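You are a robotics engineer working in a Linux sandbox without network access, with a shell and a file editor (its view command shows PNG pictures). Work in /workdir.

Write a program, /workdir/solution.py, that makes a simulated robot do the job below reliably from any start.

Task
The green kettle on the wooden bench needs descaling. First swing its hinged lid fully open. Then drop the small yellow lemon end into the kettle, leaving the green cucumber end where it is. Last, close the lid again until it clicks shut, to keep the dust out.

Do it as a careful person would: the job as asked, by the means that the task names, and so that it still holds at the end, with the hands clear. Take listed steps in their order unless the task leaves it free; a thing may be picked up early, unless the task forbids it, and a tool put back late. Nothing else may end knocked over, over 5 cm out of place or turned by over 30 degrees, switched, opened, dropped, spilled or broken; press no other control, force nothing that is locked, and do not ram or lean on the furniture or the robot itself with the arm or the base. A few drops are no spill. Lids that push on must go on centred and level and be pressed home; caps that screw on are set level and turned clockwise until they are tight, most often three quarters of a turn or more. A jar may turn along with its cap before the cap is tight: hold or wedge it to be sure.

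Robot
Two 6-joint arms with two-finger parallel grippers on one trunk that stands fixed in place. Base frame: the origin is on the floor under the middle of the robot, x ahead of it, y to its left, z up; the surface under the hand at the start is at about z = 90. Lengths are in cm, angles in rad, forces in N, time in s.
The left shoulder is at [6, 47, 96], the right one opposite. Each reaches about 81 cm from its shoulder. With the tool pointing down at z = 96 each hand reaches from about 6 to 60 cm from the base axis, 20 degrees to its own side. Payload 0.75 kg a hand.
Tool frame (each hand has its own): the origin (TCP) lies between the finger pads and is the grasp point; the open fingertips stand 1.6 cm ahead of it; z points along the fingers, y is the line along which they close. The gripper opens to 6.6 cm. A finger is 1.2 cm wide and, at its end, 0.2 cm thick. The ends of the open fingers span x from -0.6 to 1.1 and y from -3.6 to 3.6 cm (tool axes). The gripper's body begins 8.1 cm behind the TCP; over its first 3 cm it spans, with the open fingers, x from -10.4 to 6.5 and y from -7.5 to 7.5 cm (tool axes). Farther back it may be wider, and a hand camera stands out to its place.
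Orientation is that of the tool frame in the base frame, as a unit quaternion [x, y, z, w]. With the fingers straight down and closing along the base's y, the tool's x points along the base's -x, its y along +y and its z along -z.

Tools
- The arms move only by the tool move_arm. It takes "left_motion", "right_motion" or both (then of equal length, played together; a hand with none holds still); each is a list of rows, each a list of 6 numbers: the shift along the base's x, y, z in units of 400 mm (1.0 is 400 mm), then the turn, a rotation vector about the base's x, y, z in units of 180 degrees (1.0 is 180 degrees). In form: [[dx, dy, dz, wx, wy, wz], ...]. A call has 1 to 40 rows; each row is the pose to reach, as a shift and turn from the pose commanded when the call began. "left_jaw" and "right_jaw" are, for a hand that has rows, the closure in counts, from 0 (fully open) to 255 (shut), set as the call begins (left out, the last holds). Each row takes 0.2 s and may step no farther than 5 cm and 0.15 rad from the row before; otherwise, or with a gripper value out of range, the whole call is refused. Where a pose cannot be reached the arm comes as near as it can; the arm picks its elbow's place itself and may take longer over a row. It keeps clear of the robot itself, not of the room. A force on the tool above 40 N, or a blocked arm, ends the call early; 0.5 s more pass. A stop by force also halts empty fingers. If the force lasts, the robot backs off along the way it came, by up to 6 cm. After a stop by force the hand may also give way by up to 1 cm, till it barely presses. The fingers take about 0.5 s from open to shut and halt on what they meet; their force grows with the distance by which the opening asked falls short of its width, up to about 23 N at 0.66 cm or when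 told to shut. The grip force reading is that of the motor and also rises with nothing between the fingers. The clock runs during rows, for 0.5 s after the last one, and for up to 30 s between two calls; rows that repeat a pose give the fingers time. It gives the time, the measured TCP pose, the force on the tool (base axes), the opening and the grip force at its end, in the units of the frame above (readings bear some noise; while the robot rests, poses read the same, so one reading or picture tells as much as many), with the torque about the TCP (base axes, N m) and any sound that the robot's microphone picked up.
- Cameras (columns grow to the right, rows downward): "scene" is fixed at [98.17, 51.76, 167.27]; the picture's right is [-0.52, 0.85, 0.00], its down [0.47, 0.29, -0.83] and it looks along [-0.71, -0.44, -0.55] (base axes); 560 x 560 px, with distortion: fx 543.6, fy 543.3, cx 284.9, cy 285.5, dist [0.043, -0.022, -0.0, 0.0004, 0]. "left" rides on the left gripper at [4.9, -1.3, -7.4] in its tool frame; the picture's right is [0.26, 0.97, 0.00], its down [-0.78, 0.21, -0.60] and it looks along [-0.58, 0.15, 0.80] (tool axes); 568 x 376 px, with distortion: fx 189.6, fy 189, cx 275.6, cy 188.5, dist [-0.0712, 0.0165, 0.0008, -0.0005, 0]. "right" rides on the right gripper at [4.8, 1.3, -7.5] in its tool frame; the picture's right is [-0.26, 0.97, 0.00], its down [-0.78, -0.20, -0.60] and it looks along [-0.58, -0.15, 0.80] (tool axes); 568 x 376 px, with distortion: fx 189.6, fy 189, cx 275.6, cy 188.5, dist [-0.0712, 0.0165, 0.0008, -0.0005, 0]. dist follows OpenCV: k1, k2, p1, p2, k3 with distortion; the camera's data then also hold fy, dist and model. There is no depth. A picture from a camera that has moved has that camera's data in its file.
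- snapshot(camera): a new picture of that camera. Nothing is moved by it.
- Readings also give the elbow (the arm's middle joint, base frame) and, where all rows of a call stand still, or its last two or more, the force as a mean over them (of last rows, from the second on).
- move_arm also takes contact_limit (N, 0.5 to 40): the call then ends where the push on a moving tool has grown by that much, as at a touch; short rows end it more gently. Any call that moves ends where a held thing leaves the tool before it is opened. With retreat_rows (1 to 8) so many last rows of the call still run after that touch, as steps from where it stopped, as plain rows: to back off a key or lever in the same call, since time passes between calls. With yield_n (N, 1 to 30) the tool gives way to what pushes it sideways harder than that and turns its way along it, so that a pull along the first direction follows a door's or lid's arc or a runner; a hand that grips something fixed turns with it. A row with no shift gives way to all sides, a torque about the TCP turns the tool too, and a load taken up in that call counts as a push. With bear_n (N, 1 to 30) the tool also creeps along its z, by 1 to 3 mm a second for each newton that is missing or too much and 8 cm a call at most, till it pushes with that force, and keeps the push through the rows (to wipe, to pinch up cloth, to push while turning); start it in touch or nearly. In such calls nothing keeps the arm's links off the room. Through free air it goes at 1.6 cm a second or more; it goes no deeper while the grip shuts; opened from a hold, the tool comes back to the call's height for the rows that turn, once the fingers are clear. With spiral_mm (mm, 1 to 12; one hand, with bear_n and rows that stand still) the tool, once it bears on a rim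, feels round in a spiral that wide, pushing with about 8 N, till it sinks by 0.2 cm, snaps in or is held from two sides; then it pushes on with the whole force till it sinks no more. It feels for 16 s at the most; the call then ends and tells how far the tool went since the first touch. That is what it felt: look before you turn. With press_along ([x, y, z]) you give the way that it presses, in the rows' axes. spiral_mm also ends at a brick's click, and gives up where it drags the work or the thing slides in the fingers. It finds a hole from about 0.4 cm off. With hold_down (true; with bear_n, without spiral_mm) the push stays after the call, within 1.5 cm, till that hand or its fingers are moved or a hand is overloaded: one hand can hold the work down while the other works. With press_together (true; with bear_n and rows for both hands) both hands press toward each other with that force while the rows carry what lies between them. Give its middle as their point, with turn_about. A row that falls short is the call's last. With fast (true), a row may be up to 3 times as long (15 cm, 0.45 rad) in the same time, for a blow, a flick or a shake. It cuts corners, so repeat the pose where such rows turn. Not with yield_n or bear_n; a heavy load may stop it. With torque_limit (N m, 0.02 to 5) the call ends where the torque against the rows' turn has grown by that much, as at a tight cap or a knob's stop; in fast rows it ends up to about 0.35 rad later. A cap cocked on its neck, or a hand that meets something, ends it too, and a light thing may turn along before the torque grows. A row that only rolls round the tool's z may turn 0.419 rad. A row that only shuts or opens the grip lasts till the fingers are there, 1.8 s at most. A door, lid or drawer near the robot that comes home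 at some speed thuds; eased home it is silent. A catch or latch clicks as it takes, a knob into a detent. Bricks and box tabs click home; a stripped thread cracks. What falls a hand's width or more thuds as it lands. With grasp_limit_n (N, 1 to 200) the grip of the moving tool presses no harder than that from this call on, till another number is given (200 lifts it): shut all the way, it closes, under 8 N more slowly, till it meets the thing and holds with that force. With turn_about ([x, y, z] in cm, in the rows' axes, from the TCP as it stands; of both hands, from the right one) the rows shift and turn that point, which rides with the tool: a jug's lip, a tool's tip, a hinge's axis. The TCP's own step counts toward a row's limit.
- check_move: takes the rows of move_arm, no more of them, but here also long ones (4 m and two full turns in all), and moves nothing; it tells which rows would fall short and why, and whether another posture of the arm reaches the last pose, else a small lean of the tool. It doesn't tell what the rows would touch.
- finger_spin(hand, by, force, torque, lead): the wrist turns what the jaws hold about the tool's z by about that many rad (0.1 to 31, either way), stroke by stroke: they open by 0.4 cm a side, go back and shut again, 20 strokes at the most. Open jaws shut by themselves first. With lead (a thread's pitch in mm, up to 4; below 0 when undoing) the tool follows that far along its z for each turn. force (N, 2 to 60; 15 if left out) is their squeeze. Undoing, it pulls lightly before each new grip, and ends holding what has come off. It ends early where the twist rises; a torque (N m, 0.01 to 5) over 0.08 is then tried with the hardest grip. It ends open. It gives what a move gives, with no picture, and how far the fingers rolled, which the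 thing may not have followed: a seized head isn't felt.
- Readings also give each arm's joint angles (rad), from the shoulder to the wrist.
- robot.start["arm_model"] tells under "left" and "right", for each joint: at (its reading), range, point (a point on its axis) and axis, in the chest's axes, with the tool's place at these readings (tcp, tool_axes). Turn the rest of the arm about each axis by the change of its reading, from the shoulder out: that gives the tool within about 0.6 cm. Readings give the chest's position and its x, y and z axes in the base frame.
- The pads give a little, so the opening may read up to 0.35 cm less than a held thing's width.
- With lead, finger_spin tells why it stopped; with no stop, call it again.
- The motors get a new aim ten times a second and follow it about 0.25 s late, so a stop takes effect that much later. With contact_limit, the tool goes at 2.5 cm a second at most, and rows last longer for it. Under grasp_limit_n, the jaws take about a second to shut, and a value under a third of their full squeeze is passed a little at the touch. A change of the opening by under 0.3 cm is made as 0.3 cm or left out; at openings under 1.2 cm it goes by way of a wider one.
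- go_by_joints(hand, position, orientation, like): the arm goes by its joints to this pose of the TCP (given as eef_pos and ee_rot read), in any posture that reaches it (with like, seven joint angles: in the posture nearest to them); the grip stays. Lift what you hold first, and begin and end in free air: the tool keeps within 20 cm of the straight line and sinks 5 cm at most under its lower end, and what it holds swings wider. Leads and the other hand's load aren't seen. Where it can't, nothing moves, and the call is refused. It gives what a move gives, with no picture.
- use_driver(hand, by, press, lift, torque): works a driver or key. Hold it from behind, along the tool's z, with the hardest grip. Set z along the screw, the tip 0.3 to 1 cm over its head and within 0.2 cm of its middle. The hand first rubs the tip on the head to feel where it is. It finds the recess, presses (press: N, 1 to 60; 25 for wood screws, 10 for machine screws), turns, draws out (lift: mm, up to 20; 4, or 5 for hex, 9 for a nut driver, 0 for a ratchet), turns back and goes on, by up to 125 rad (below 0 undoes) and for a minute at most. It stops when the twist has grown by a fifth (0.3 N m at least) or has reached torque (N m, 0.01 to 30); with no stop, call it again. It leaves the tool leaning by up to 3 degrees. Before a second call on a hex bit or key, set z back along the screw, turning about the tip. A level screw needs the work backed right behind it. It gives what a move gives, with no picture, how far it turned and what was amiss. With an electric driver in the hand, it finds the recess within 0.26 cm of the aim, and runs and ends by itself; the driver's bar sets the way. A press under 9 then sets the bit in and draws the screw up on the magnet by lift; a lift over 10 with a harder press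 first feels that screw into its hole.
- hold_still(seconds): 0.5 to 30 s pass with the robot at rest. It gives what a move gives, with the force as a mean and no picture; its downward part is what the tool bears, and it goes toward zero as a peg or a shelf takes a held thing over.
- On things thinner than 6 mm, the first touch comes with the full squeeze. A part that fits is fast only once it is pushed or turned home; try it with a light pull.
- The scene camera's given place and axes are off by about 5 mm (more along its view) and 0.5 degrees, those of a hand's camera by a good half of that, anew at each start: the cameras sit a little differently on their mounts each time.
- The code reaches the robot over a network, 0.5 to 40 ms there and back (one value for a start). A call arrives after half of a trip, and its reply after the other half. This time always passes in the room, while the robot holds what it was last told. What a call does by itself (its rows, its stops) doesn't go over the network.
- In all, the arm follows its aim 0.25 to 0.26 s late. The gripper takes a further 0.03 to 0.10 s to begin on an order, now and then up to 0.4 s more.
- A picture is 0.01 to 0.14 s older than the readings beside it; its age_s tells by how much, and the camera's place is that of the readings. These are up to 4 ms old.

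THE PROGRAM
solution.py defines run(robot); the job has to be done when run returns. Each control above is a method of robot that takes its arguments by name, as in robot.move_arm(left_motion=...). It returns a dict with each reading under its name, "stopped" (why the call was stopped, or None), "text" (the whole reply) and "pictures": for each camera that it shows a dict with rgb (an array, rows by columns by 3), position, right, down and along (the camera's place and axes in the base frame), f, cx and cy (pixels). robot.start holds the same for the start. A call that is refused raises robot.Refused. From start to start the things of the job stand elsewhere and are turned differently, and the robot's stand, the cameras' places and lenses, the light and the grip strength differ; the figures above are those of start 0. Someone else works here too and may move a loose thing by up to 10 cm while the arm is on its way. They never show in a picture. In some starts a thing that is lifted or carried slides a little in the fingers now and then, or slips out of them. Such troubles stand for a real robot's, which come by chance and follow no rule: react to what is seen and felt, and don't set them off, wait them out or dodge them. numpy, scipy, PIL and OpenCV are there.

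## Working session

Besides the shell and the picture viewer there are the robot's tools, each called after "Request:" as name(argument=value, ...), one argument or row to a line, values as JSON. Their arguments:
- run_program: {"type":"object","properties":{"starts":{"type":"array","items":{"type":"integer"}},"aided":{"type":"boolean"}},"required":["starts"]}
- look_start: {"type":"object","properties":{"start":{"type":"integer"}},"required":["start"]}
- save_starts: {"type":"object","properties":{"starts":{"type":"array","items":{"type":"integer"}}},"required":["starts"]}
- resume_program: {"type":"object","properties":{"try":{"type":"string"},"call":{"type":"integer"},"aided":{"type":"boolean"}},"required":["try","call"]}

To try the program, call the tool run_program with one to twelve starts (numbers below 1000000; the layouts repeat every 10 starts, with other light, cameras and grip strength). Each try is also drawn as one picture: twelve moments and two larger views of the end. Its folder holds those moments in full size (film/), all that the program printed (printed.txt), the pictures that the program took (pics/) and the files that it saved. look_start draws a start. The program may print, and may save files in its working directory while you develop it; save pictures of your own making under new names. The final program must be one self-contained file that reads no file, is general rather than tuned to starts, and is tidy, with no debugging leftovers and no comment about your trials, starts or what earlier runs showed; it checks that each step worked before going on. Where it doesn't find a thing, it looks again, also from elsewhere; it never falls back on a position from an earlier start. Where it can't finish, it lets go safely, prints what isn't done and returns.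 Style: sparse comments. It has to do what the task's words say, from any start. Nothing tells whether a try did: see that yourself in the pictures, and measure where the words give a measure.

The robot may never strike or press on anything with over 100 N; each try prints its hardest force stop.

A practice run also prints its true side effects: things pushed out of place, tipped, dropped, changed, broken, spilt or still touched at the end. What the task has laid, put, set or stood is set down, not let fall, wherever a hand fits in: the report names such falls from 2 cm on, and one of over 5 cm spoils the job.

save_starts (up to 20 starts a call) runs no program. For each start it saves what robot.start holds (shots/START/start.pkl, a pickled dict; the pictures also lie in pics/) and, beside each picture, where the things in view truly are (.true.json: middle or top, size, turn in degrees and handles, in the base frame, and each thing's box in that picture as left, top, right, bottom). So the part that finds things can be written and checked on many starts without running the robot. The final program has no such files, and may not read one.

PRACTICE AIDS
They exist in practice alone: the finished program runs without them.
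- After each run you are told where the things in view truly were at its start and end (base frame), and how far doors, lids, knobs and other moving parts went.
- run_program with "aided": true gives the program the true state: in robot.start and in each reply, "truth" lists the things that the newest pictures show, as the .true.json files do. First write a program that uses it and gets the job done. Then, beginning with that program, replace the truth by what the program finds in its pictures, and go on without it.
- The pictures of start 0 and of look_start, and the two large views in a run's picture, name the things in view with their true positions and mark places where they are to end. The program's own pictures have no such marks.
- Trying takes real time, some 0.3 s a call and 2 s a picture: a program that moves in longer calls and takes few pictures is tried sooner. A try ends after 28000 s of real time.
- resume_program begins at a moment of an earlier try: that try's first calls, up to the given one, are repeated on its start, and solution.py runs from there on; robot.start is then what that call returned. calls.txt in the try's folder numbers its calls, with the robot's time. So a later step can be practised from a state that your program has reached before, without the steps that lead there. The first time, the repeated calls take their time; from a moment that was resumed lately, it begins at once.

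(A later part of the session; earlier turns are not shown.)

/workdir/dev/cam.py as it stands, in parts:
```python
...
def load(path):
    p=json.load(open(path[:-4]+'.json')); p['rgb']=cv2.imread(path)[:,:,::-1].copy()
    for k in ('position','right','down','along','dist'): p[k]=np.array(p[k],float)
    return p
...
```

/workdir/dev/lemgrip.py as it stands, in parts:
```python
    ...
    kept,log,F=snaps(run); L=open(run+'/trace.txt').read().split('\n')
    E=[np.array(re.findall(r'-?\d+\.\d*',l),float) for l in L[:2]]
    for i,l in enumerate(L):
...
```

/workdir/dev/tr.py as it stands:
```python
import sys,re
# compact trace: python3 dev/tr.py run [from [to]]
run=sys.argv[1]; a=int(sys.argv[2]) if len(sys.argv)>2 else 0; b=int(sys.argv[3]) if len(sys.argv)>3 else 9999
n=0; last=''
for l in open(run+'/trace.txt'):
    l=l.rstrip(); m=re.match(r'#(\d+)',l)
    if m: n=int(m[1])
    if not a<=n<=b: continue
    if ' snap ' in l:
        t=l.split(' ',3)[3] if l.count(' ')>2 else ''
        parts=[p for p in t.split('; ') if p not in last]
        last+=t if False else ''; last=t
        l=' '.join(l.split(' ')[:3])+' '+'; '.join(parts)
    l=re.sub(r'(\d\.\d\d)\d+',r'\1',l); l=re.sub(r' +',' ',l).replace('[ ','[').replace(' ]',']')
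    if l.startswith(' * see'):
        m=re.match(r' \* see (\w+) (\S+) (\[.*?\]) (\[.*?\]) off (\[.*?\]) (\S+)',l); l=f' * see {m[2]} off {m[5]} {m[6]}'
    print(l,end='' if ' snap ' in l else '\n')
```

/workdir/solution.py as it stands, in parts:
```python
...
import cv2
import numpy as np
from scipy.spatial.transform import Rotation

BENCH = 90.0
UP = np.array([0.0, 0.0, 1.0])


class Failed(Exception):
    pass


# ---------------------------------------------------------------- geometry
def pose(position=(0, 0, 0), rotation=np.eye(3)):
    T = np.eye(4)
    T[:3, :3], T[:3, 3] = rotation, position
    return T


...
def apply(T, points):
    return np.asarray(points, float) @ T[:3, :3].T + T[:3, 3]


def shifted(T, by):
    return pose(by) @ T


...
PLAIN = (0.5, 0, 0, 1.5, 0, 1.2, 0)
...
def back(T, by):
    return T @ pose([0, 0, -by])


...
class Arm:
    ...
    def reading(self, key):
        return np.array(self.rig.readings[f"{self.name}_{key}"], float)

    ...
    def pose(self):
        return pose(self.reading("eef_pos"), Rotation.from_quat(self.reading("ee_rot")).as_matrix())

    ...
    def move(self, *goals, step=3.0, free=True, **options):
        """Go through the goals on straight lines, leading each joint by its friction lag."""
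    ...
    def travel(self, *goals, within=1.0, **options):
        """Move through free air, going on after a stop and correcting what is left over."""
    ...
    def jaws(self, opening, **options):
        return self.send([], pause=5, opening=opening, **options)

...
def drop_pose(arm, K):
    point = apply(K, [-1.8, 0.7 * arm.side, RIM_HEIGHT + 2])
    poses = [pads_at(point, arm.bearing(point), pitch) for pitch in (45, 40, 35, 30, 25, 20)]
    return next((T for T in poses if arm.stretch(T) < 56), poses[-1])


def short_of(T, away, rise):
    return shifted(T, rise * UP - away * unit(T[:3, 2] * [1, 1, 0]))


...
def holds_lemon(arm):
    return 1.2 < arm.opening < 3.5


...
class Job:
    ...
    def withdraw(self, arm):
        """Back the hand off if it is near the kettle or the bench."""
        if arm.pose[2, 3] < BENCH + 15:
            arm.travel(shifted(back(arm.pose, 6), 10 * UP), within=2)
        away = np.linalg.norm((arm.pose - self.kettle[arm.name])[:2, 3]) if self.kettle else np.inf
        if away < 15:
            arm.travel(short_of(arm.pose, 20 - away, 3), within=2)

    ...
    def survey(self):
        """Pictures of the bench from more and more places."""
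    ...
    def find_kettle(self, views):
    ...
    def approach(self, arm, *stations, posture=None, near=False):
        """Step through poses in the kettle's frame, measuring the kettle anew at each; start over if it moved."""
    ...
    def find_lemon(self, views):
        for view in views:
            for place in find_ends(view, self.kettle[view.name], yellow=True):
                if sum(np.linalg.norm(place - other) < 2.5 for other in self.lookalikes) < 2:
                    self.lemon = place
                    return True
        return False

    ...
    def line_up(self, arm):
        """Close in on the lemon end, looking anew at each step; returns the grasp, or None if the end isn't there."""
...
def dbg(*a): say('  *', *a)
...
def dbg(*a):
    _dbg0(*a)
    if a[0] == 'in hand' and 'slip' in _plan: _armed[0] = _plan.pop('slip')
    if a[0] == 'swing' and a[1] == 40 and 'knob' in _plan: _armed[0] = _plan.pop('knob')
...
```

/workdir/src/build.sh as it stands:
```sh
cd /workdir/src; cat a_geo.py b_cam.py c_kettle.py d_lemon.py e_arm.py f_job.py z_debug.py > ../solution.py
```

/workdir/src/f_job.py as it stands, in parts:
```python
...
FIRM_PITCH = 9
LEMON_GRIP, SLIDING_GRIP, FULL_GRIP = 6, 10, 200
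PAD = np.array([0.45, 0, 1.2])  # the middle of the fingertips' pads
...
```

Request:
run_program(
  starts=[23,30,35,36],
  aided=true,
)

```text
start 23: the program ran to its end; ended at 505 s after 327 calls; force stops 1, the hardest at 40 N; side effects: kettle was pushed out of place; picture: runs/023_start23/film.png
truly, at the start (base frame, cm): kettle lid middle [46.6, -1.0, 109.9], turned to -0.0 degrees (shut 0.0, open 82.0); lemon end middle [30.6, 9.9, 90.9], turned 4.0 degrees; kettle middle [49.4, -1.0, 99.8], turned 0.0 degrees; coffee bean tin middle [39.0, 61.0, 95.0], turned -90.0 degrees; cucumber end middle [40.0, 25.5, 90.9], turned 90.0 degrees; kitchen scale tare button middle [56.4, 53.5, 91.9], slid to -0.0 (shut 0.0, open 0.2); pasta drying rack middle [37.0, -79.0, 105.0], turned 0.0 degrees; washed lettuce leaf middle [59.0, -44.8, 92.7], turned 1.0 degrees; washed lettuce leaf middle [59.0, -52.6, 92.7], turned 7.0 degrees; beech board middle [59.0, -45.0, 90.7], turned -90.0 degrees; washed lettuce leaf middle [59.0, -37.0, 92.7], turned -5.0 degrees; pasta dough piece middle [54.5, -25.5, 90.8], turned -95.0 degrees; orange half middle [63.0, 38.0, 93.0], turned 90.0 degrees; orange half middle [63.0, 30.0, 93.0], turned 90.0 degrees; kitchen scale middle [65.0, 59.0, 90.9], turned -90.0 degrees
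truly, at the end (base frame, cm): kettle lid middle [45.0, -4.5, 110.2], turned to 2.8 degrees (shut 0.0, open 82.0); lemon end middle [30.6, 9.9, 90.9], turned 4.0 degrees; kettle middle [47.3, -6.1, 99.8], turned -34.0 degrees; cucumber end middle [40.0, 25.5, 90.9], turned 90.0 degrees; juice glass middle [59.0, 19.5, 94.8], turned -90.0 degrees; kettle switch middle [44.0, -15.5, 92.2], turned to 0.0 degrees (shut 0.0, open 14.0); soda bottle middle [73.0, 19.5, 100.4], turned -90.0 degrees; orange half middle [63.0, 30.0, 93.0], turned 90.0 degrees; patty press handle middle [76.9, 5.0, 103.7], turned to -0.0 degrees (shut 0.0, open 104.0); pasta dough piece middle [54.5, -15.0, 90.8], turned -86.0 degrees; patty press middle [67.0, 5.0, 91.8], turned -90.0 degrees; pasta dough piece middle [54.5, -25.5, 90.8], turned -95.0 degrees; orange half middle [63.0, 38.0, 93.0], turned 90.0 degrees; orange half middle [71.0, 30.0, 93.0], turned 90.0 degrees
truly, parts that move: kettle lid turns from 0 (shut) to 82 (open) degrees: -0 at the start, -0 to 82 on the way, 2.8 at the end; kitchen scale tare button slides from 0 (shut) to 2 (open) mm: -0 at the start, -0 to -0 on the way, -0 at the end; kettle switch turns from 0 (shut) to 14 (open) degrees: -0 at the start, -0 to -0 on the way, 0 at the end; patty press handle turns from 0 (shut) to 104 (open) degrees: -0 at the start, -0 to -0 on the way, -0 at the end; front pasta drum turns from 0 (shut) to 360 (open) degrees: -0 at the start, -0 to -0 on the way, -0 at the end
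Not done: open the lid, put the lemon end in, close the lid (the lid would not stay open)

start 30: the program ran to its end; ended at 352 s after 240 calls; force stops 0; side effects: none; picture: runs/023_start30/film.png
truly, at the start (base frame, cm): kettle lid middle [46.6, -1.0, 109.9], turned to -0.0 degrees (shut 0.0, open 82.0); lemon end middle [46.9, 11.2, 90.9], turned -73.0 degrees; kettle middle [49.4, -1.0, 99.8], turned 0.0 degrees; coffee bean tin middle [39.0, 61.0, 95.0], turned -90.0 degrees; cucumber end middle [40.0, 35.2, 90.9], turned 90.0 degrees; kitchen scale tare button middle [56.4, 53.5, 91.9], slid to -0.0 (shut 0.0, open 0.2); pasta drying rack middle [37.0, -79.0, 105.0], turned 0.0 degrees; washed lettuce leaf middle [59.0, -44.8, 92.7], turned 1.0 degrees; washed lettuce leaf middle [59.0, -52.6, 92.7], turned 7.0 degrees; beech board middle [59.0, -45.0, 90.7], turned -90.0 degrees; washed lettuce leaf middle [59.0, -37.0, 92.7], turned -5.0 degrees; pasta dough piece middle [54.5, -25.5, 90.8], turned -95.0 degrees; orange half middle [63.0, 38.0, 93.0], turned 90.0 degrees; orange half middle [63.0, 30.0, 93.0], turned 90.0 degrees; kitchen scale middle [65.0, 59.0, 90.9], turned -90.0 degrees
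truly, at the end (base frame, cm): kettle lid middle [46.2, -1.7, 109.9], turned to -0.0 degrees (shut 0.0, open 82.0); lemon end middle [43.4, 1.9, 92.3], turned 146.0 degrees; kettle middle [49.0, -2.1, 99.8], turned -7.0 degrees; kettle switch middle [50.1, -12.0, 92.2], turned to 0.0 degrees (shut 0.0, open 14.0); pasta dough piece middle [54.5, -15.0, 90.8], turned -86.0 degrees; pasta dough piece middle [54.5, -25.5, 90.8], turned -95.0 degrees; cucumber end middle [40.0, 35.2, 90.9], turned 90.0 degrees; juice glass middle [59.0, 19.5, 94.8], turned -90.0 degrees; washed lettuce leaf middle [59.0, -37.0, 92.7], turned -5.0 degrees; lid middle [73.0, 19.5, 110.3], turned -90.0 degrees; ground beef ball middle [67.2, -17.0, 92.8], turned -97.0 degrees; orange half middle [63.0, 30.0, 93.0], turned 90.0 degrees; ground beef ball middle [69.6, -21.6, 92.9], turned -103.0 degrees; washed lettuce leaf middle [59.0, -44.8, 92.7], turned 1.0 degrees; small plate middle [70.0, -18.0, 90.9], turned -90.0 degrees; soda bottle middle [73.0, 19.5, 100.4], turned -90.0 degrees
truly, parts that move: kettle lid turns from 0 (shut) to 82 (open) degrees: -0 at the start, -0 to 82 on the way, -0 at the end; kitchen scale tare button slides from 0 (shut) to 2 (open) mm: -0 at the start, -0 to -0 on the way, -0 at the end; coffee mill wheel turns from 0 (shut) to 360 (open) degrees: -0 at the start, -0 to -0 on the way, -0 at the end; citrus press ram slides from 0 (shut) to 94 (open) mm: 0 at the start, 0 to 0 on the way, 0 at the end; citrus press lever turns from 0 (shut) to 90 (open) degrees: 0 at the start, 0 to 0 on the way, 0 at the end; patty press handle turns from 0 (shut) to 104 (open) degrees: -0 at the start, -0 to -0 on the way, -0 at the end; kettle switch turns from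 0 (shut) to 14 (open) degrees: -0 at the start, -0 to -0 on the way, 0 at the end

start 35: the program ran to its end; ended at 259 s after 182 calls; force stops 2, the hardest at 40 N; side effects: none; picture: runs/023_start35/film.png
truly, at the start (base frame, cm): kettle lid middle [46.6, 4.0, 109.9], turned to -0.0 degrees (shut 0.0, open 82.0); lemon end middle [35.9, 28.2, 90.9], turned 5.0 degrees; kettle middle [49.4, 4.0, 99.8], turned 0.0 degrees; cucumber end middle [40.0, 50.8, 90.9], turned 90.0 degrees; coffee bean tin middle [39.0, 66.0, 95.0], turned -90.0 degrees; pasta drying rack middle [37.0, -74.0, 105.0], turned 0.0 degrees; washed lettuce leaf middle [59.0, -47.6, 92.7], turned 7.0 degrees; kitchen scale tare button middle [56.4, 58.5, 91.9], slid to -0.0 (shut 0.0, open 0.2); washed lettuce leaf middle [59.0, -39.8, 92.7], turned 1.0 degrees; beech board middle [59.0, -40.0, 90.7], turned -90.0 degrees; washed lettuce leaf middle [59.0, -32.0, 92.7], turned -5.0 degrees; orange half middle [63.0, 43.0, 93.0], turned 90.0 degrees; orange half middle [63.0, 35.0, 93.0], turned 90.0 degrees; juice glass middle [59.0, 24.5, 94.8], turned -90.0 degrees; pasta dough piece middle [54.5, -20.5, 90.8], turned -95.0 degrees
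truly, at the end (base frame, cm): kettle lid middle [46.6, 4.0, 109.9], turned to -0.0 degrees (shut 0.0, open 82.0); kettle middle [49.4, 3.9, 99.8], turned 0.0 degrees; kettle switch middle [51.8, -5.8, 92.2], turned to 0.0 degrees (shut 0.0, open 14.0); juice glass middle [59.0, 24.5, 94.8], turned -90.0 degrees; pasta dough piece middle [54.5, -10.0, 90.8], turned -86.0 degrees; lid middle [73.0, 24.5, 110.3], turned -90.0 degrees; pasta dough piece middle [54.5, -20.5, 90.8], turned -95.0 degrees; orange half middle [63.0, 35.0, 93.0], turned 90.0 degrees; ground beef ball middle [67.2, -12.0, 92.8], turned -97.0 degrees; soda bottle middle [73.0, 24.5, 100.4], turned -90.0 degrees; washed lettuce leaf middle [59.0, -32.0, 92.7], turned -5.0 degrees; ground beef ball middle [69.6, -16.6, 92.9], turned -103.0 degrees; cucumber end middle [40.0, 50.8, 90.9], turned 90.0 degrees; orange half middle [63.0, 43.0, 93.0], turned 90.0 degrees; patty press handle middle [76.9, 10.0, 103.7], turned to -0.0 degrees (shut 0.0, open 104.0); patty press middle [67.0, 10.0, 91.8], turned -90.0 degrees
truly, parts that move: kettle lid turns from 0 (shut) to 82 (open) degrees: -0 at the start, -0 to 82 on the way, -0 at the end; kitchen scale tare button slides from 0 (shut) to 2 (open) mm: -0 at the start, -0 to -0 on the way, -0 at the end; citrus press ram slides from 0 (shut) to 94 (open) mm: 0 at the start, 0 to 0 on the way, 0 at the end; coffee mill wheel turns from 0 (shut) to 360 (open) degrees: -0 at the start, -0 to -0 on the way, -0 at the end; patty press handle turns from 0 (shut) to 104 (open) degrees: -0 at the start, -0 to -0 on the way, -0 at the end; kettle switch turns from 0 (shut) to 14 (open) degrees: -0 at the start, -0 to -0 on the way, 0 at the end; soda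 maker head turns from 0 (shut) to 100 (open) degrees: 99.9 at the start, 99.9 to 99.9 on the way, 99.9 at the end; front pasta drum turns from 0 (shut) to 360 (open) degrees: -0 at the start, -0 to -0 on the way, -0 at the end

start 36: the program ran to its end; ended at 255 s after 180 calls; force stops 0; side effects: none; picture: runs/023_start36/film.png
truly, at the start (base frame, cm): kettle lid middle [46.6, -1.0, 109.9], turned to -0.0 degrees (shut 0.0, open 82.0); lemon end middle [29.3, 16.5, 90.9], turned 112.0 degrees; kettle middle [49.4, -1.0, 99.8], turned 0.0 degrees; coffee bean tin middle [39.0, 61.0, 95.0], turned -90.0 degrees; cucumber end middle [34.3, 32.0, 90.9], turned 90.0 degrees; kitchen scale tare button middle [56.4, 53.5, 91.9], slid to -0.0 (shut 0.0, open 0.2); pasta drying rack middle [37.0, -79.0, 105.0], turned 0.0 degrees; washed lettuce leaf middle [59.0, -44.8, 92.7], turned 1.0 degrees; washed lettuce leaf middle [59.0, -52.6, 92.7], turned 7.0 degrees; beech board middle [59.0, -45.0, 90.7], turned -90.0 degrees; washed lettuce leaf middle [59.0, -37.0, 92.7], turned -5.0 degrees; pasta dough piece middle [54.5, -25.5, 90.8], turned -95.0 degrees; orange half middle [63.0, 38.0, 93.0], turned 90.0 degrees; orange half middle [63.0, 30.0, 93.0], turned 90.0 degrees; kitchen scale middle [65.0, 59.0, 90.9], turned -90.0 degrees
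truly, at the end (base frame, cm): kettle lid middle [46.6, -1.0, 109.9], turned to -0.0 degrees (shut 0.0, open 82.0); lemon end middle [46.4, -1.5, 92.3], turned 150.0 degrees; kettle middle [49.4, -1.0, 99.8], turned 0.0 degrees; kettle switch middle [51.9, -10.6, 92.2], turned to 0.0 degrees (shut 0.0, open 14.0); cucumber end middle [34.3, 32.0, 90.9], turned 90.0 degrees; pasta dough piece middle [54.5, -15.0, 90.8], turned -86.0 degrees; pasta dough piece middle [54.5, -25.5, 90.8], turned -95.0 degrees; juice glass middle [59.0, 19.5, 94.8], turned -90.0 degrees; washed lettuce leaf middle [59.0, -37.0, 92.7], turned -5.0 degrees; ground beef ball middle [67.2, -17.0, 92.8], turned -97.0 degrees; lid middle [73.0, 19.5, 110.3], turned -90.0 degrees; ground beef ball middle [69.6, -21.6, 92.9], turned -103.0 degrees; small plate middle [70.0, -18.0, 90.9], turned -90.0 degrees; washed lettuce leaf middle [59.0, -44.8, 92.7], turned 1.0 degrees; ground beef ball middle [72.6, -17.3, 92.5], turned -78.0 degrees; beech board middle [59.0, -45.0, 90.7], turned -90.0 degrees
truly, parts that move: kettle lid turns from 0 (shut) to 82 (open) degrees: -0 at the start, -0 to 82 on the way, -0 at the end; kitchen scale tare button slides from 0 (shut) to 2 (open) mm: -0 at the start, -0 to -0 on the way, -0 at the end; patty press handle turns from 0 (shut) to 104 (open) degrees: -0 at the start, -0 to -0 on the way, -0 at the end; kettle switch turns from 0 (shut) to 14 (open) degrees: -0 at the start, -0 to -0 on the way, 0 at the end
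```

```bash
cd /workdir; python3 dev/sum.py runs/023* | cut -c1-1300; python3 dev/tr.py runs/023_start23 1 75 | cut -c1-150
```

```text
023_start23 n=327 minmatch 0.45 minlead 9.00 | plan {'mk': 1, 'ml': 1, 'slip': 1.3, 'knob': 0.68}; mount [-0.08 0.4 0.16]; mount [0.24 -0.08 -0.16]; search scene 0.0 0.70; INJECTED kettle [-8.47 -2.82 0.]; search right 0.0 0.68; knob [0.11 0.05 -0.05] 1.79; pull 12 3.1 1.79; ease to 2; INJECTED slip 0.69; knob [-0.2 0.3 -0.11] 1.79; pull 16 2.7 1.79; ease to 9; knob [-0.26 0.35 -0.] 1.82; pull 16 2.9 1.82; ease to 9; knob [-0.13 0.38 0.08] 1.79; pull 18 3.2 1.79; ease to 9; FAILED the lid would not stay open; search scene 0.0 0.63; #172STOP(40N); knob [-0.28 0.4 -0.07] 1.83; pull 16 3.7 1.85; ease to 9; knob [-0.34 0.47 -0.2] 1.85; pull 18 3.0 1.85; ease to 9; knob [-0.27 0.34 -0.07] 1.85; pull 16 3.7 1.85; ease to 9; knob [-0.39 0.28 -0.05] 1.85; pull 16 3.3 1.86; ease to 9; FAILED the lid would not stay open PRINTED: Not done: open the lid, put the lemon end in, close the lid (the lid would not stay open)
023_start30 n=240 minmatch 0.37 minlead 9.00 | plan {'mk': 1, 'ml': 1, 'slip': 1.0, 'knob': 0.91}; mount [0.56 0.08 -0.32]; mount [0.08 0.16 0.]; search scene 0.0 0.60; INJECTED kettle [8.59 3.73 0.]; search left 0.0 0.73; knob [0.32 -0.1 -0.17] 1.85; pull 20 3.6 1.86; ease to 2; INJECTED slip 0.92; search right 82.0 0.42; search scene 0.0 0.66; search right 0.0 0.38; search scene 0.0 0.64; knob [0.73 -0.18 -0.16] 1.86; pull 18 2.8 1.88; ease to 9; INJECTED lemon [-1.92 -7.32 0.]; grasp [-0.22 0.04 0.1] 2.7; in hand 0.76; #131thud; INJECTED slip 1.0; grasp [-0.31 0.22 0.07] 2.72; #152STOP(left); in hand 0.00; grasp [-0.26 -0.15 0.01] 2.72; in hand 0.79; #175STOP(left); #175thud; grasp [-0.22 -0.03 0.02] 2.76; in hand 0.86; inside 0.95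; ajar angle 3.0; #234click; press 16; final angle 0.0 
023_start35 n=182 minmatch 0.50 minlead 9.00 | plan {'mk': 1, 'ml': 1, 'slip': 0.5}; mount [0.16 0. 0.]; mount [0.24 -0.24 0.]; search scene 0.0 0.69; INJECTED kettle [1.62 7.78 0.]; search left 0.0 0.58; FAILED the left hand did not get to its place; search scene 0.0 0.69; knob [0.2 0.13 -0.06] 1.81; pull 14 3.4 1.81; ease to 3; #76STOP(40N); #79STOP(40N); INJECTED lemon [5.92 4.93 0.]; grasp [-0.08 0.23 0.11] 2.86; #114STOP(left); in hand 0.0; INJECTED slip 0.5; grasp [0.04 0.32 -0.18] 2.83; in hand 0.80; #143thud; inside 1.46; ajar angle 3.0; #176click; press 12; final angle 0.0 
023_start36 n=180 minmatch 0.46 minlead 9.00 | plan {'mk': 1, 'ml': 1, 'slip': 0.7}; mount [0.08 0. -0.24]; mount [0.08 -0.24 0.24]; search scene 0.0 0.73; INJECTED kettle [3.13 5.19 0.]; search left 0.0 0.62; knob [0.37 -0.28 -0.15] 1.82; pull 14 3.5 1.82; ease to 2; INJECTED lemon [0.45 6.1 0.]; grasp [-0. -0.52 -0.02] 2.86; in hand 0.92; #75thud; INJECTED slip 0.7; grasp [-0.25 0.1 0.1] 2.76; in hand 0.83; #96STOP(left); #96thud; grasp [-0.17 0.32 0.03] 2.76; in hand 0.78; #117STOP(left); grasp [-0.14 -0. 0.] 2.73; in hand 0.82; #143thud; inside 0.54; ajar angle 3.0; #174click; press 12; final angle 0.0 
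#1 snap scene lid -0.0; lem [30.6, 9.9, 90.9] 4.0; ket [49.4, -1.0, 99.8] 0.0 * search scene 0.0 0.70
 * INJECTED kettle [-8.47 -2.82 0.]
#2 go_b r [45.36 -55.54 122.03] F [14. -1. 10.] op 6.6
#3 go_b r [50.14 -43.42 131.43] F [16. 2. 4.] op 6.6
#4 go_b r [38.42 -28.13 119.76] F [14. 1. 6.] op 6.6
#5 go_b r [32.48 -20.55 119.59] F [9. 5. 4.] op 6.6
#6 snap right  * see 0.0 off [5.88 1.57 1.6] 0.45/0.45
 * search right 0.0 0.68
#7 move r [38.74 -16.19 120.67] F [-12. -8. -8.] op 6.6
#8 snap right  * see 0.0 off [1.08 -1.3 0.85] 0.64/0.64
#9 go_b l [36.36 30.28 115.62] F [0. 2. 7.] op 6.6
#10 go_b l [39.39 17.38 120.38] F [1. 1. 6.] op 6.6
#11 snap left  * see 0.0 off [1.8 -1.37 -0.46] 0.71/0.71
#12 move l [40.57 15.49 120.44] F [-12. 7. -6.] op 6.6
#13 snap left  * see 0.0 off [0.03 0.02 -0.02] 0.68/0.68
#14 move l [43.68 3.6 116.17] F [-12. 12. -6.] op 6.6
#15 snap left  * see 0.0 off [-0.17 -0.09 0.44] 0.55/0.55
#16 move l [39.74 -0.93 113.11] F [3. 0. 6.] op 0.0
#17 move l [39.75 -1.04 109.99] F [1. -2. 8.] op 0.0
#18 move l [39.76 -0.97 109.98] F [14. -12. 32.] op 0.0
 * holder [-6.45 -0. 20.16]
#19 move r [46.7 -12.04 119.21] F [-21. -6. -7.] op 6.6
#20 snap right  * see 0.0 off [-0.18 -0.46 0.31] 0.63/0.63
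#21 move r [45.29 -3.76 116.71] F [-20. -13. -6.] op 6.6
#22 snap right  * see 0.0 off [0.22 -0.07 -0.2] 0.54/0.54
#23 move r [44.33 -0.21 114.65] F [-21. -15. -6.] op 3.8
#24 move r [44.18 -0.27 112.73] F [1. 2. 8.] op 3.77
#25 move r [44.54 -0.43 112.85] F [-2. 0. 8.] op 1.79
 * knob [0.11 0.05 -0.05] 1.79
#26 move r [44.64 -0.41 112.87] F [-14. -8. -9.] op 1.79
 * pull 10 0.4 1.79
#27 move r [44.77 -0.39 113.21] F [-11. -5. -8.] op 1.79
 * pull 12 3.1 1.79
#28 move r [45.46 -0.41 114.71] F [-13. -6. -2.] op 1.78
 * ease to 2
#29 move r [46.32 -0.67 115.88] F [-25. -17. -5.] op 1.86
#30 move r [48.59 -0.82 117.71] F [-26. -19. -6.] op 1.81
 * swing 40 41.3 56.00 1.81
#31 snap scene lid 41.8; ket [49.3, -1.3, 99.8] -2.0#32 move r [50.82 -0.93 118.5] F [-24. -18. -4.] op 1.81
#33 move r [51.03 -0.84 118.47] F [-8. -6. -0.] op 5.01
#34 move r [51.03 -0.82 118.43] F [-8. -5. -0.] op 0.0
 * INJECTED slip 0.69
 * swing 65 59.2 57.18 0.0
#35 snap scene lid 2.8#36 move r [51.05 -0.78 118.38] F [-6. -4. -1.] op 6.57
#37 move r [52.67 -11.71 116.63] F [26. 10. 1.] op 6.57
 * resync True [-8.9 -42.68 0. 14.64 -5.01 -5.6 -3.91]
#38 go_b r [52.72 -11.67 116.35] F [0. 0. 4.] op 6.57
#39 move l [39.22 -0.55 109.96] F [-10. 9. -4.] op 0.0
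 * resync True [-2.04 -47.87 0. -65.11 24.57 -2.33 20.75]
#40 go_b l [39.21 -0.56 109.96] F [-1. 1. 6.] op 0.0
#41 move l [39.74 -0.93 112.92] F [-2. -2. -8.] op 0.0
#42 move l [36.34 11.79 115.84] F [12. -10. 3.] op 0.0
#43 move r [41.01 -17.95 121.74] F [18. 4. 8.] op 6.57
#44 snap right ket [48.8, -1.9, 99.8] -7.0 * see 0.0 off [-0.66 -0.17 0.5] 0.60/0.60
#45 move r [38.19 -18.07 121.73] F [15. 4. 7.] op 6.57
#46 snap right  * see 0.0 off [0.04 0.01 -0.08] 0.63/0.63
#47 move l [40.43 15.2 120.75] F [-14. 3. -9.] op 6.57
#48 snap left  * see 0.0 off [-0.4 0.02 0.08] 0.64/0.64
#49 snap left  * see 0.0 off [0.06 -0.12 -0.19] 0.65/0.65
#50 move l [43.97 4.03 116.12] F [-15. 11. -6.] op 6.57
#51 snap left  * see 0.0 off [-0.13 -0.23 0.47] 0.53/0.53
#52 move l [39.58 -0.5 113.25] F [17. -13. 2.] op 0.0
#53 move l [39.49 -0.57 110.14] F [-0. 1. 4.] op 0.0
#54 move l [39.54 -0.55 109.91] F [6. -5. 29.] op 0.0
 * holder [-6.27 -0.03 19.69]
#55 move r [44.93 -12.98 120.1] F [-19. -5. -6.] op 6.57
#56 snap right  * see 0.0 off [-0.12 -0.55 0.31] 0.63/0.63
#57 move r [44.49 -4.59 117.41] F [-17. -12. -5.] op 6.57
#58 snap right  * see 0.0 off [0.22 0.16 -0.32] 0.52/0.52
#59 move r [44.21 -0.75 115.43] F [-17. -14. -6.] op 3.76
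#60 move r [43.98 -0.78 112.93] F [5. 1. 8.] op 3.74
#61 move r [44.38 -0.93 112.95] F [2. 4. 7.] op 1.79
 * knob [-0.2 0.3 -0.11] 1.79
#62 move r [44.41 -0.92 112.97] F [7. 6. -1.] op 1.79
 * pull 10 0.2 1.79
#63 move r [44.43 -0.91 112.99] F [-7. -4. -8.] op 1.79
 * pull 12 0.4 1.79
#64 move r [44.52 -0.96 113.18] F [-3. -0. -6.] op 1.79
 * pull 14 2.0 1.79
#65 move r [44.53 -0.96 113.26] F [-8. -2. -8.] op 1.79
 * pull 16 2.7 1.79
#66 move r [45.21 -1.03 114.67] F [-16. -6. -4.] op 1.79
 * ease to 9
#67 move r [47.56 -1.45 117.16] F [-18. -8. -3.] op 1.79
 * swing 40 41.5 54.31 1.79
#68 snap scene lid 40.1; ket [48.8, -2.2, 99.9] -8.0#69 move r [50.71 -2.22 118.39] F [-20. -14. -4.] op 1.79
 * swing 65 67.7 55.65 1.79
#70 snap scene lid 64.9; ket [48.7, -2.4, 99.8] -9.0#71 move r [52.64 -2.56 118.43] F [-5. -6. 1.] op 1.79
 * swing 79.0 82.1 56.25 1.79
#72 snap scene lid 79.1#73 move r [53.03 -2.63 118.4] F [-20. -16. -2.] op 1.79
 * swing 82.0 85.0 56.35 1.79
#74 snap scene lid 81.9; ket [48.7, -2.4, 99.8] -10.0#75 move r [53.09 -2.61 118.38] F [1. -9. 4.] op 1.79
 * swing 85.0 85.4 56.38 1.79
```

```bash
cd /workdir; python3 dev/tr.py runs/023_start23 76 84 | cut -c1-150; python3 dev/tr.py runs/023_start23 104 120 | cut -c1-150; python3 dev/tr.py runs/023_start36 88 99 | cut -c1-200;  python3 dev/tr.py runs/023_start36 110 120 | cut -c1-200; python3 dev/lemgrip.py runs/023_start3*
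```

```text
#76 snap scene lid 82.0; lem [30.6, 9.9, 90.9] 4.0; ket [48.7, -2.4, 99.8] -10.0#77 move r [52.93 -1.94 117.92] F [-7. -6. -0.] op 6.59
#78 move r [53.81 -13.17 114.7] F [24. 10. -0.] op 6.59
#79 move l [39.55 -0.5 112.67] F [0. -1. -9.] op 0.0
#80 move l [37.73 12.99 115.8] F [14. -9. 4.] op 0.0
#81 move r [38.1 -17.79 122.71] F [15. 4. 8.] op 6.59
#82 snap right lid 2.8 * see 0.0 off [-0.32 0.15 -0.05] 0.60/0.60
#83 snap right  * see 0.0 off [-0.01 -0.08 0.06] 0.59/0.59
#84 move l [42.15 15.59 121.26] F [-14. 3. -9.] op 6.57
#104 move r [45.28 -1.36 114.6] F [-17. -9. -2.] op 1.82
 * ease to 9
#105 move r [47.57 -2. 117.16] F [-14. -7. 0.] op 1.81
 * swing 40 41.8 52.99 1.81
#106 snap scene lid 40.3; lem [30.6, 9.9, 90.9] 4.0; ket [48.6, -2.7, 99.8] -11.0#107 move r [50.64 -2.92 118.37] F [-12. -9. -0.] op 1.82
 * swing 65 67.6 54.32 1.82
#108 snap scene lid 64.8; ket [48.6, -2.9, 99.8] -12.0#109 move r [52.73 -3.44 118.39] F [-18. -14. -2.] op 1.82
 * swing 79.0 83.5 54.86 1.82
#110 snap scene lid 80.0; ket [48.6, -2.9, 99.8] -13.0#111 move r [53.01 -3.51 118.34] F [-19. -15. -2.] op 1.82
 * swing 82.0 85.6 54.91 1.82
#112 snap scene lid 82.0#113 move r [53.06 -3.51 118.33] F [-14. -15. 0.] op 1.83
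 * swing 85.0 86.0 54.93 1.83
#114 snap scene ket [48.6, -3.0, 99.8] -13.0#115 move r [52.85 -2.93 117.92] F [-9. -6. 0.] op 6.57
#116 move r [52.93 -14.23 115.21] F [23. 8. -0.] op 6.57
#117 move l [39.21 -0.65 113.3] F [-0. -2. -9.] op 0.0
#118 move l [38.52 12.5 116.15] F [14. -11. 3.] op 0.0
#119 move r [37.28 -17.88 122.78] F [14. 4. 9.] op 6.57
#120 snap right lid 2.8 * see 0.0 off [-0.48 0.24 -0.18] 0.58/0.58
#88 move l [35.35 10.43 94.74] F [-3. 2. 5.] op 6.55
#89 snap left lid 81.8; lem [36.6, 9.5, 90.9] 113.0; ket [49.4, -1.0, 99.8] 0.0 * lemon 2 True [36.62 8.85 90.08] [array([-0.09, 0.27, 0.])] [array([33.37, 30.68, 90.])]
#90 move l [35.75 10.16 93.78] F [1. 0. 5.] op 5.36
#91 move l [36.46 9.31 92.05] F [-10. 11. 3.] op 5.36
#92 move l [36.64 9.14 92.06] F [-7. 7. 0.] op 2.76
 * grasp [-0.25 0.1 0.1] 2.76
#93 snap left lem [36.7, 9.5, 90.9] 113.0#94 move l [36.19 9.31 95.41] F [1. 0. -10.] op 2.76
#95 snap left lem [36.2, 9.8, 94.3] 113.0 * in hand 0.83
#96 move l [38.78 6.95 109.02] F [2. -3. 3.] op 0.0 stopped in row 8 (left hand): the held thing left the tool; the commanded pose is now the measured one ['heard: thud']
#97 snap scene lem [37.7, 7.4, 90.9] 127.0#98 move l [38.75 6.97 109.01] F [-2. 2. -3.] op 4.42
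#99 move l [34.26 12.28 112.8] F [8. -13. 4.] op 4.42
 * resync True [-3.49 -20.92 0. 10.78 0.88 2.78 -3.81]
#110 snap left lid 81.8; lem [37.7, 7.4, 90.9] 127.0; ket [49.4, -1.0, 99.8] 0.0 * lemon 2 True [37.62 7.04 90.3] [array([-0.04, 0.22, -0.07])] [array([33.37, 30.68, 90.])]
#111 move l [36.41 8.66 93.71] F [-10. 9. -0.] op 5.41
#112 move l [37.35 7.7 92.11] F [-11. 10. 3.] op 5.41
#113 move l [37.66 7.67 92.19] F [-4. 7. 3.] op 2.76
 * grasp [-0.17 0.32 0.03] 2.76
#114 snap left lem [37.9, 7.6, 90.9] 127.0#115 move l [37.22 7.65 95.63] F [1. -2. -10.] op 2.76
#116 snap left lem [37.5, 7.7, 94.4] 126.0 * in hand 0.78
#117 move l [38.4 6.9 104.39] F [1. -2. 3.] op 0.0 stopped in row 6 (left hand): the held thing left the tool; the commanded pose is now the measured one
#118 snap scene lem [37.3, 8.1, 90.9] 132.0#119 move l [38.39 6.89 104.39] F [1. -3. 3.] op 4.45
#120 move l [35.68 9.88 119.49] F [1. -2. -8.] op 4.45
 * resync True [-5.86 -36.94 0. 15.22 3.02 -5.21 -5.36]Traceback (most recent call last):
  File "/workdir/dev/lemgrip.py", line 17, in <module>
    v.eye=v.eye+T[:3,:3]@E[name=='right']; v.pose[:3,3]=v.eye
                ~~~~~~~~^~~~~~~~~~~~~~~~~
ValueError: matmul: Input operand 1 has a mismatch in its core dimension 0, with gufunc signature (n?,k),(k,m?)->(n?,m?) (size 2 is different from 3)
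```

```bash
cd /workdir; sed -i "s/for l in L\[:2\]\]/for l in L if l.startswith('  * mount')]/" dev/lemgrip.py; python3 dev/lemgrip.py runs/023_start3* 2>&1 | sed -E 's/pad - lemon.*view://'; grep -c "left the tool" runs/01[6-9]*/trace.txt runs/02*/trace.txt | grep -v ":0"; grep -h "\* grasp" runs/019*/trace.txt runs/020*/trace.txt | awk '{printf "%s ", $NF}'; grep -h "left_grip_force" runs/023_start36/calls.txt | head -3; python3 - <<'EOF'
import pickle,glob
for run in sorted(glob.glob('/workdir/runs/02[023]*')):
    kept,log=pickle.load(open(run+'/kept.pkl','rb'))
    print(run[14:],[ (r['left_opening'],r['left_grip_force']) for n,k,a,r in log if a.get('grasp_limit_n')==6])
EOF
```

```text
start30 127  [ 0.1  -0.11  0.68] [ 0.33 -0.04  0.64] [0.29 0.04 0.71] [ 0.21 -0.    0.74] 2.7 pitch 50
start30 151  [ 0.62 -0.06  0.52] [0.57 0.2  0.56] [0.56 0.24 0.66] [0.42 0.06 0.75] 2.72 pitch 50
start30 170  [ 1.24 -0.22  0.15] [ 0.96 -0.19  0.42] [ 0.98 -0.12  0.48] [0.86 0.03 0.62] 2.72 pitch 50
start30 194  [ 1.2  -0.11  0.14] [ 1.08 -0.05  0.32] [ 0.97 -0.    0.44] [ 0.62 -0.01  0.62] 2.76 pitch 49
start35 113  [0.08 0.8  0.33] [0.22 0.48 0.4 ] [0.29 0.26 0.43] [ 0.29 -0.02  0.59] 2.86 pitch 65
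start35 135  [0.26 0.86 0.48] [0.52 0.57 0.37] [0.57 0.35 0.44] [0.57 0.   0.6 ] 2.83 pitch 65
start36 71  [-1.07 -0.35  1.29] [-0.35 -0.45  0.89] [ 0.01 -0.53  0.7 ] [-0.   -0.1   0.84] 2.86 pitch 65
start36 93  [-0.46  0.33  0.84] [0.08 0.2  0.64] [0.36 0.11 0.64] [0.58 0.01 0.63] 2.76 pitch 60
start36 114  [0.11 0.65 0.16] [0.35 0.46 0.39] [0.5  0.36 0.54] [ 0.24 -0.06  0.77] 2.76 pitch 50
start36 135  [-0.29  0.27  0.49] [0.2  0.14 0.51] [0.35 0.02 0.58] [0.34 0.02 0.68] 2.73 pitch 55
runs/016_start1/trace.txt:2
runs/016_start2/trace.txt:1
runs/018_start3/trace.txt:1
runs/021_start27/trace.txt:1
runs/022_start18/trace.txt:1
runs/023_start30/trace.txt:2
runs/023_start35/trace.txt:1
runs/023_start36/trace.txt:2
2.5 2.72 2.51 2.59 2.59 2.65 2.5 2.53 2.72 2.54 2.51 2.58 2.58 2.54 2.42 2.68 020_start11 [(2.5, 6.0)]
020_start13 [(2.53, 4.6)]
020_start15 [(2.72, 4.7)]
020_start16 [(2.54, 4.8)]
020_start17 [(2.51, 4.0)]
020_start18 [(2.58, 6.1)]
020_start19 [(2.58, 6.1)]
020_start20 [(2.54, 4.7)]
020_start21 [(2.42, 4.7)]
020_start22 [(2.68, 6.4)]
022_start18 [(2.65, 3.8), (2.67, 5.1)]
022_start24 [(2.68, 4.9)]
022_start27 [(2.52, 5.2)]
022_start32 [(2.74, 5.7)]
023_start23 []
023_start30 [(2.7, 6.4), (2.72, 3.9), (2.72, 4.6), (2.76, 5.9)]
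023_start35 [(2.86, 3.8), (2.83, 5.4)]
023_start36 [(2.86, 3.5), (2.76, 5.1), (2.76, 4.8), (2.73, 6.4)]
```

View /tmp/m.png

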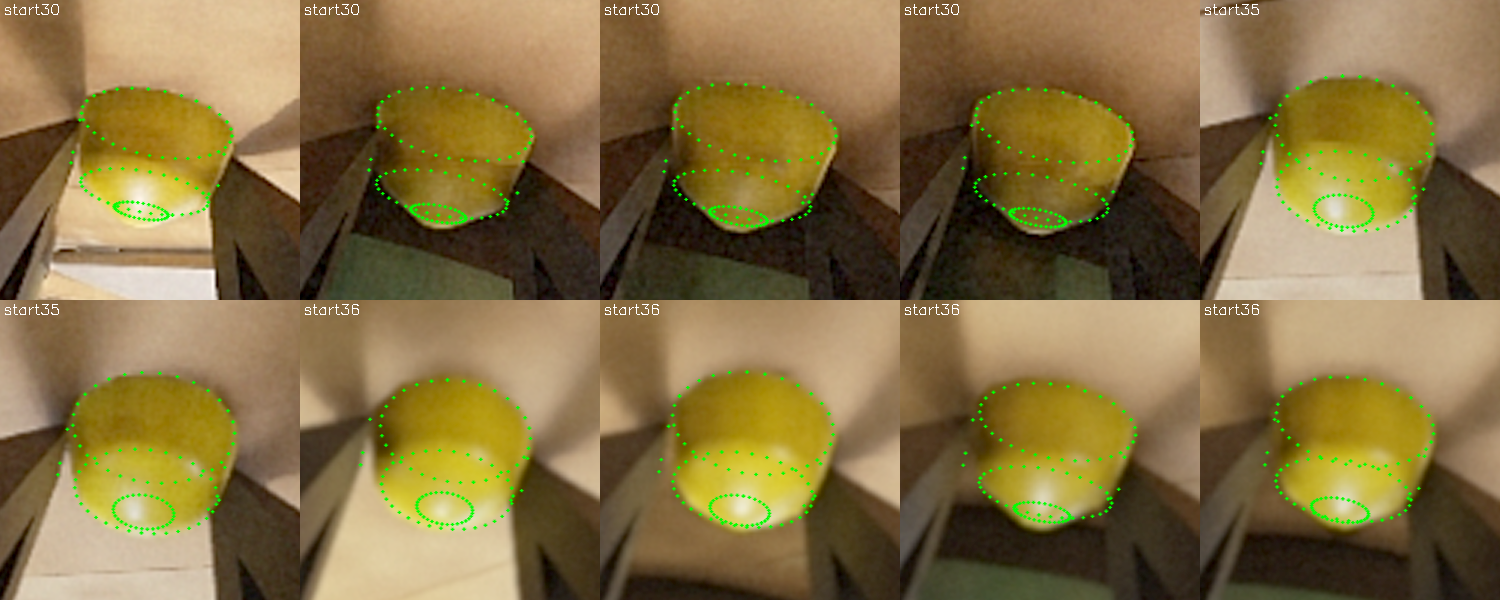

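```bash
cd /workdir; cat > src/x_griptest.py <<'EOF'


def _run(robot):
    job = Job(robot)
    job.find_kettle(job.survey())
    job.find_lemon(job.survey())
    arm = job.arms[0]
    K = job.kettle[arm.name]
    job.approach(arm, np.linalg.inv(K) @ short_of(drop_pose(arm, K), 14, 3), posture=PLAIN)
    def lem():
        T = robot.snapshot(camera='left')['truth']
        c = [t['centre'] for t in T if t['name'] == 'lemon end']
        return np.array(c[0]) - arm.pose[:3, 3] if c else np.zeros(3)
    for fwd, force in VARIANTS:
        grasp = job.line_up(arm)
        if grasp is None:
            job.withdraw(arm); job.find_lemon(job.survey()); print('lost'); continue
        grasp = short_of(grasp, -fwd, 0)
        arm.travel(back(grasp, 2.2), opening=5.4, within=0.4, step=1.5)
        arm.move(grasp, step=1, free=False)
        arm.jaws(0, grasp_limit_n=force)
        dbg('grasp', apply(np.linalg.inv(grasp), arm.pose[:3, 3]), arm.opening)
        l0 = lem(); out = [f'{arm.opening:.2f}/{float(arm.reading("grip_force")):.1f}']
        up = shifted(grasp, 2.5 * UP); side = arm.pose[:3, 1]
        for i in range(5):
            arm.move(*([up] if i == 0 else [shifted(up, 1.5 * side), shifted(up, -1.5 * side), up]), step=1, free=False)
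            out.append(f'{arm.opening:.2f}/{float(arm.reading("grip_force")):.1f}')
            if not holds_lemon(arm): break
        print(fwd, force, *out, 'moved', lem() - l0)
        arm.move(shifted(grasp, 0.2 * UP), step=1, free=False)
        arm.jaws(5.4)
VARIANTS = [(0, 6), (-0.55, 6), (0, 14), (-0.55, 14), (0, 6), (-0.55, 6), (0, 200)]
EOF
sh src/build.sh; cat src/x_griptest.py >> solution.py
```

```text
(no output)
```

Request:
run_program(
  starts=[36,11],
  aided=true,
)

```text
start 36: the program ran to its end; ended at 182 s after 127 calls; force stops 0; side effects: none; picture: runs/024_start36/film.png
truly, at the start (base frame, cm): kettle lid middle [46.6, -1.0, 109.9], turned to -0.0 degrees (shut 0.0, open 82.0); lemon end middle [29.3, 16.5, 90.9], turned 112.0 degrees; kettle middle [49.4, -1.0, 99.8], turned 0.0 degrees; coffee bean tin middle [39.0, 61.0, 95.0], turned -90.0 degrees; cucumber end middle [34.3, 32.0, 90.9], turned 90.0 degrees; kitchen scale tare button middle [56.4, 53.5, 91.9], slid to -0.0 (shut 0.0, open 0.2); pasta drying rack middle [37.0, -79.0, 105.0], turned 0.0 degrees; washed lettuce leaf middle [59.0, -44.8, 92.7], turned 1.0 degrees; washed lettuce leaf middle [59.0, -52.6, 92.7], turned 7.0 degrees; beech board middle [59.0, -45.0, 90.7], turned -90.0 degrees; washed lettuce leaf middle [59.0, -37.0, 92.7], turned -5.0 degrees; pasta dough piece middle [54.5, -25.5, 90.8], turned -95.0 degrees; orange half middle [63.0, 38.0, 93.0], turned 90.0 degrees; orange half middle [63.0, 30.0, 93.0], turned 90.0 degrees; kitchen scale middle [65.0, 59.0, 90.9], turned -90.0 degrees
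truly, at the end (base frame, cm): kettle lid middle [46.6, -1.0, 109.9], turned to -0.0 degrees (shut 0.0, open 82.0); lemon end middle [28.4, 15.4, 90.9], turned 122.0 degrees; kettle middle [49.4, -1.0, 99.8], turned 0.0 degrees; cucumber end middle [34.3, 32.0, 90.9], turned 90.0 degrees; juice glass middle [59.0, 19.5, 94.8], turned -90.0 degrees; kettle switch middle [51.8, -10.7, 92.2], turned to -0.0 degrees (shut 0.0, open 14.0); pasta drying rack middle [37.0, -79.0, 105.0], turned 0.0 degrees; washed lettuce leaf middle [59.0, -44.8, 92.7], turned 1.0 degrees; orange half middle [63.0, 30.0, 93.0], turned 90.0 degrees; washed lettuce leaf middle [59.0, -52.6, 92.7], turned 7.0 degrees; beech board middle [59.0, -45.0, 90.7], turned -90.0 degrees; washed lettuce leaf middle [59.0, -37.0, 92.7], turned -5.0 degrees; pasta dough piece middle [54.5, -15.0, 90.8], turned -86.0 degrees; pasta dough piece middle [54.5, -25.5, 90.8], turned -95.0 degrees; patty press middle [67.0, 5.0, 91.8], turned -90.0 degrees; white fruit board middle [67.0, 34.0, 90.6], turned -90.0 degrees
truly, parts that move: kettle lid turns from 0 (shut) to 82 (open) degrees: -0 at the start, -0 to -0 on the way, -0 at the end; kitchen scale tare button slides from 0 (shut) to 2 (open) mm: -0 at the start, -0 to -0 on the way, -0 at the end; kettle switch turns from 0 (shut) to 14 (open) degrees: -0 at the start, -0 to -0 on the way, -0 at the end
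0 6 2.86/5.6 2.83/4.1 2.83/3.9 2.83/3.6 2.83/4.1 2.83/4.4 moved [ 0.09 -0.04 -0.01]
-0.55 6 2.73/5.0 2.70/4.5 2.70/4.8 2.70/4.8 2.70/4.7 2.70/5.1 moved [0.   0.   0.03]
0 14 2.70/11.8 2.70/11.6 2.70/12.3 2.70/12.2 2.70/12.5 2.70/12.4 moved [0.07 0.08 0.03]
-0.55 14 2.60/12.8 2.60/12.6 2.60/11.9 2.60/12.4 2.60/13.0 2.60/12.4 moved [0.   0.14 0.01]
0 6 2.89/4.0 2.81/6.1 2.81/6.3 2.81/6.0 2.81/6.0 2.81/6.5 moved [-0.02  0.02 -0.01]
-0.55 6 2.70/4.5 0.44/0.0 moved [-0.13 -0.08 -2.5 ]
0 200 2.65/25.7 2.63/25.9 2.63/24.9 2.63/25.5 2.63/25.5 2.63/26.3 moved [0.05 0.01 0.06]

start 11: the program ran to its end; ended at 191 s after 130 calls; force stops 0; side effects: none; picture: runs/024_start11/film.png
truly, at the start (base frame, cm): kettle lid middle [46.6, -1.0, 109.9], turned to -0.0 degrees (shut 0.0, open 82.0); lemon end middle [41.4, 31.5, 90.9], turned 61.0 degrees; kettle middle [49.4, -1.0, 99.8], turned 0.0 degrees; coffee bean tin middle [39.0, 61.0, 95.0], turned -90.0 degrees; cucumber end middle [46.5, 32.0, 90.9], turned 90.0 degrees; kitchen scale tare button middle [56.4, 53.5, 91.9], slid to -0.0 (shut 0.0, open 0.2); pasta drying rack middle [37.0, -79.0, 105.0], turned 0.0 degrees; washed lettuce leaf middle [59.0, -44.8, 92.7], turned 1.0 degrees; washed lettuce leaf middle [59.0, -52.6, 92.7], turned 7.0 degrees; beech board middle [59.0, -45.0, 90.7], turned -90.0 degrees; washed lettuce leaf middle [59.0, -37.0, 92.7], turned -5.0 degrees; orange half middle [63.0, 38.0, 93.0], turned 90.0 degrees; orange half middle [63.0, 30.0, 93.0], turned 90.0 degrees; kitchen scale middle [65.0, 59.0, 90.9], turned -90.0 degrees
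truly, at the end (base frame, cm): kettle lid middle [46.6, -1.0, 109.9], turned to -0.0 degrees (shut 0.0, open 82.0); lemon end middle [41.9, 32.3, 90.9], turned 54.0 degrees; kettle middle [49.4, -1.0, 99.8], turned 0.0 degrees; cucumber end middle [46.5, 32.0, 90.9], turned 90.0 degrees; orange half middle [63.0, 30.0, 93.0], turned 90.0 degrees; juice glass middle [59.0, 19.5, 94.8], turned -90.0 degrees; orange half middle [63.0, 38.0, 93.0], turned 90.0 degrees; white fruit board middle [67.0, 34.0, 90.6], turned -90.0 degrees; kitchen scale tare button middle [56.4, 53.5, 91.9], slid to -0.0 (shut 0.0, open 0.2); coffee bean tin middle [39.0, 61.0, 95.0], turned -90.0 degrees; orange half middle [71.0, 30.0, 93.0], turned 90.0 degrees; orange half middle [71.0, 38.0, 93.0], turned 90.0 degrees; soda bottle middle [73.0, 19.5, 100.4], turned -90.0 degrees; kitchen scale middle [65.0, 59.0, 90.9], turned -90.0 degrees; pasta drying rack middle [37.0, -79.0, 105.0], turned 0.0 degrees; washed lettuce leaf middle [59.0, -44.8, 92.7], turned 1.0 degrees
truly, parts that move: kettle lid turns from 0 (shut) to 82 (open) degrees: -0 at the start, -0 to -0 on the way, -0 at the end; kitchen scale tare button slides from 0 (shut) to 2 (open) mm: -0 at the start, -0 to -0 on the way, -0 at the end; kettle switch turns from 0 (shut) to 14 (open) degrees: -0 at the start, -0 to -0 on the way, -0 at the end
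0 6 2.65/4.4 2.65/4.8 2.65/4.9 2.65/4.6 2.65/4.9 2.65/4.5 moved [-0.06 -0.1   0.06]
-0.55 6 2.50/5.0 2.48/4.6 2.48/5.7 2.47/4.5 2.47/4.4 2.47/4.2 moved [-0.04  0.02 -0.01]
0 14 2.50/13.0 2.52/12.5 2.52/12.8 2.50/12.8 2.50/12.7 2.50/12.6 moved [-0.03 -0.07  0.  ]
-0.55 14 2.38/12.3 2.30/12.6 2.30/12.4 2.30/13.0 2.30/12.4 2.30/12.5 moved [ 0.06 -0.05 -0.07]
0 6 2.66/5.6 2.66/5.2 2.66/5.0 2.66/5.7 2.66/4.8 2.66/4.8 moved [-0.07 -0.1   0.05]
-0.55 6 2.50/6.3 2.50/5.8 2.50/5.8 2.50/5.8 2.50/5.5 2.50/5.8 moved [ 0.   -0.12  0.  ]
0 200 2.43/25.8 2.43/25.5 2.43/26.1 2.43/25.5 2.43/26.2 2.43/25.2 moved [-0.03 -0.01 -0.05]
```

```bash
cd /workdir; sed -i 's/LEMON_GRIP, SLIDING_GRIP, FULL_GRIP = 6, 10, 200/LEMON_GRIP, SLIDING_GRIP, FULL_GRIP = 12, 10, 200/' src/f_job.py; grep -n "LEMON_GRIP," src/f_job.py; sed -n 74,84p runs/023_start23/calls.txt | cut -c1-140
python3 - <<'EOF'
import pickle
kept,log=pickle.load(open('/workdir/runs/023_start23/kept.pkl','rb'))
C=[(n,k,a) for n,k,a,r in log if 77<=n<=81]
src='CALLS = '+repr(C)+'''
import numpy as np
from scipy.spatial.transform import Rotation
def show(robot, tag, cam='scene'):
    r = robot.snapshot(camera=cam)
    print(tag, [(t['name'][7:], t.get('now'), t['centre']) for t in r['truth'] if t['name'] in ('kettle lid', 'kettle')], r['right_eef_pos'])
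def run(robot):
    for n, k, a in CALLS:
        r = getattr(robot, k)(**a)
        show(robot, f"{n} {[l for l in r['text'].splitlines() if l.startswith('heard')]}")
'''
open('/workdir/solution.py','w').write(src)
EOF
```

```text
16:LEMON_GRIP, SLIDING_GRIP, FULL_GRIP = 12, 10, 200
74 118.3 s snapshot
75 119.9 s move_arm
76 119.9 s snapshot
77 121.8 s move_arm
78 125.4 s move_arm
79 127.1 s move_arm
80 129.0 s move_arm
81 132.6 s move_arm
82 132.6 s snapshot
83 134.7 s snapshot
84 138.2 s move_arm
```

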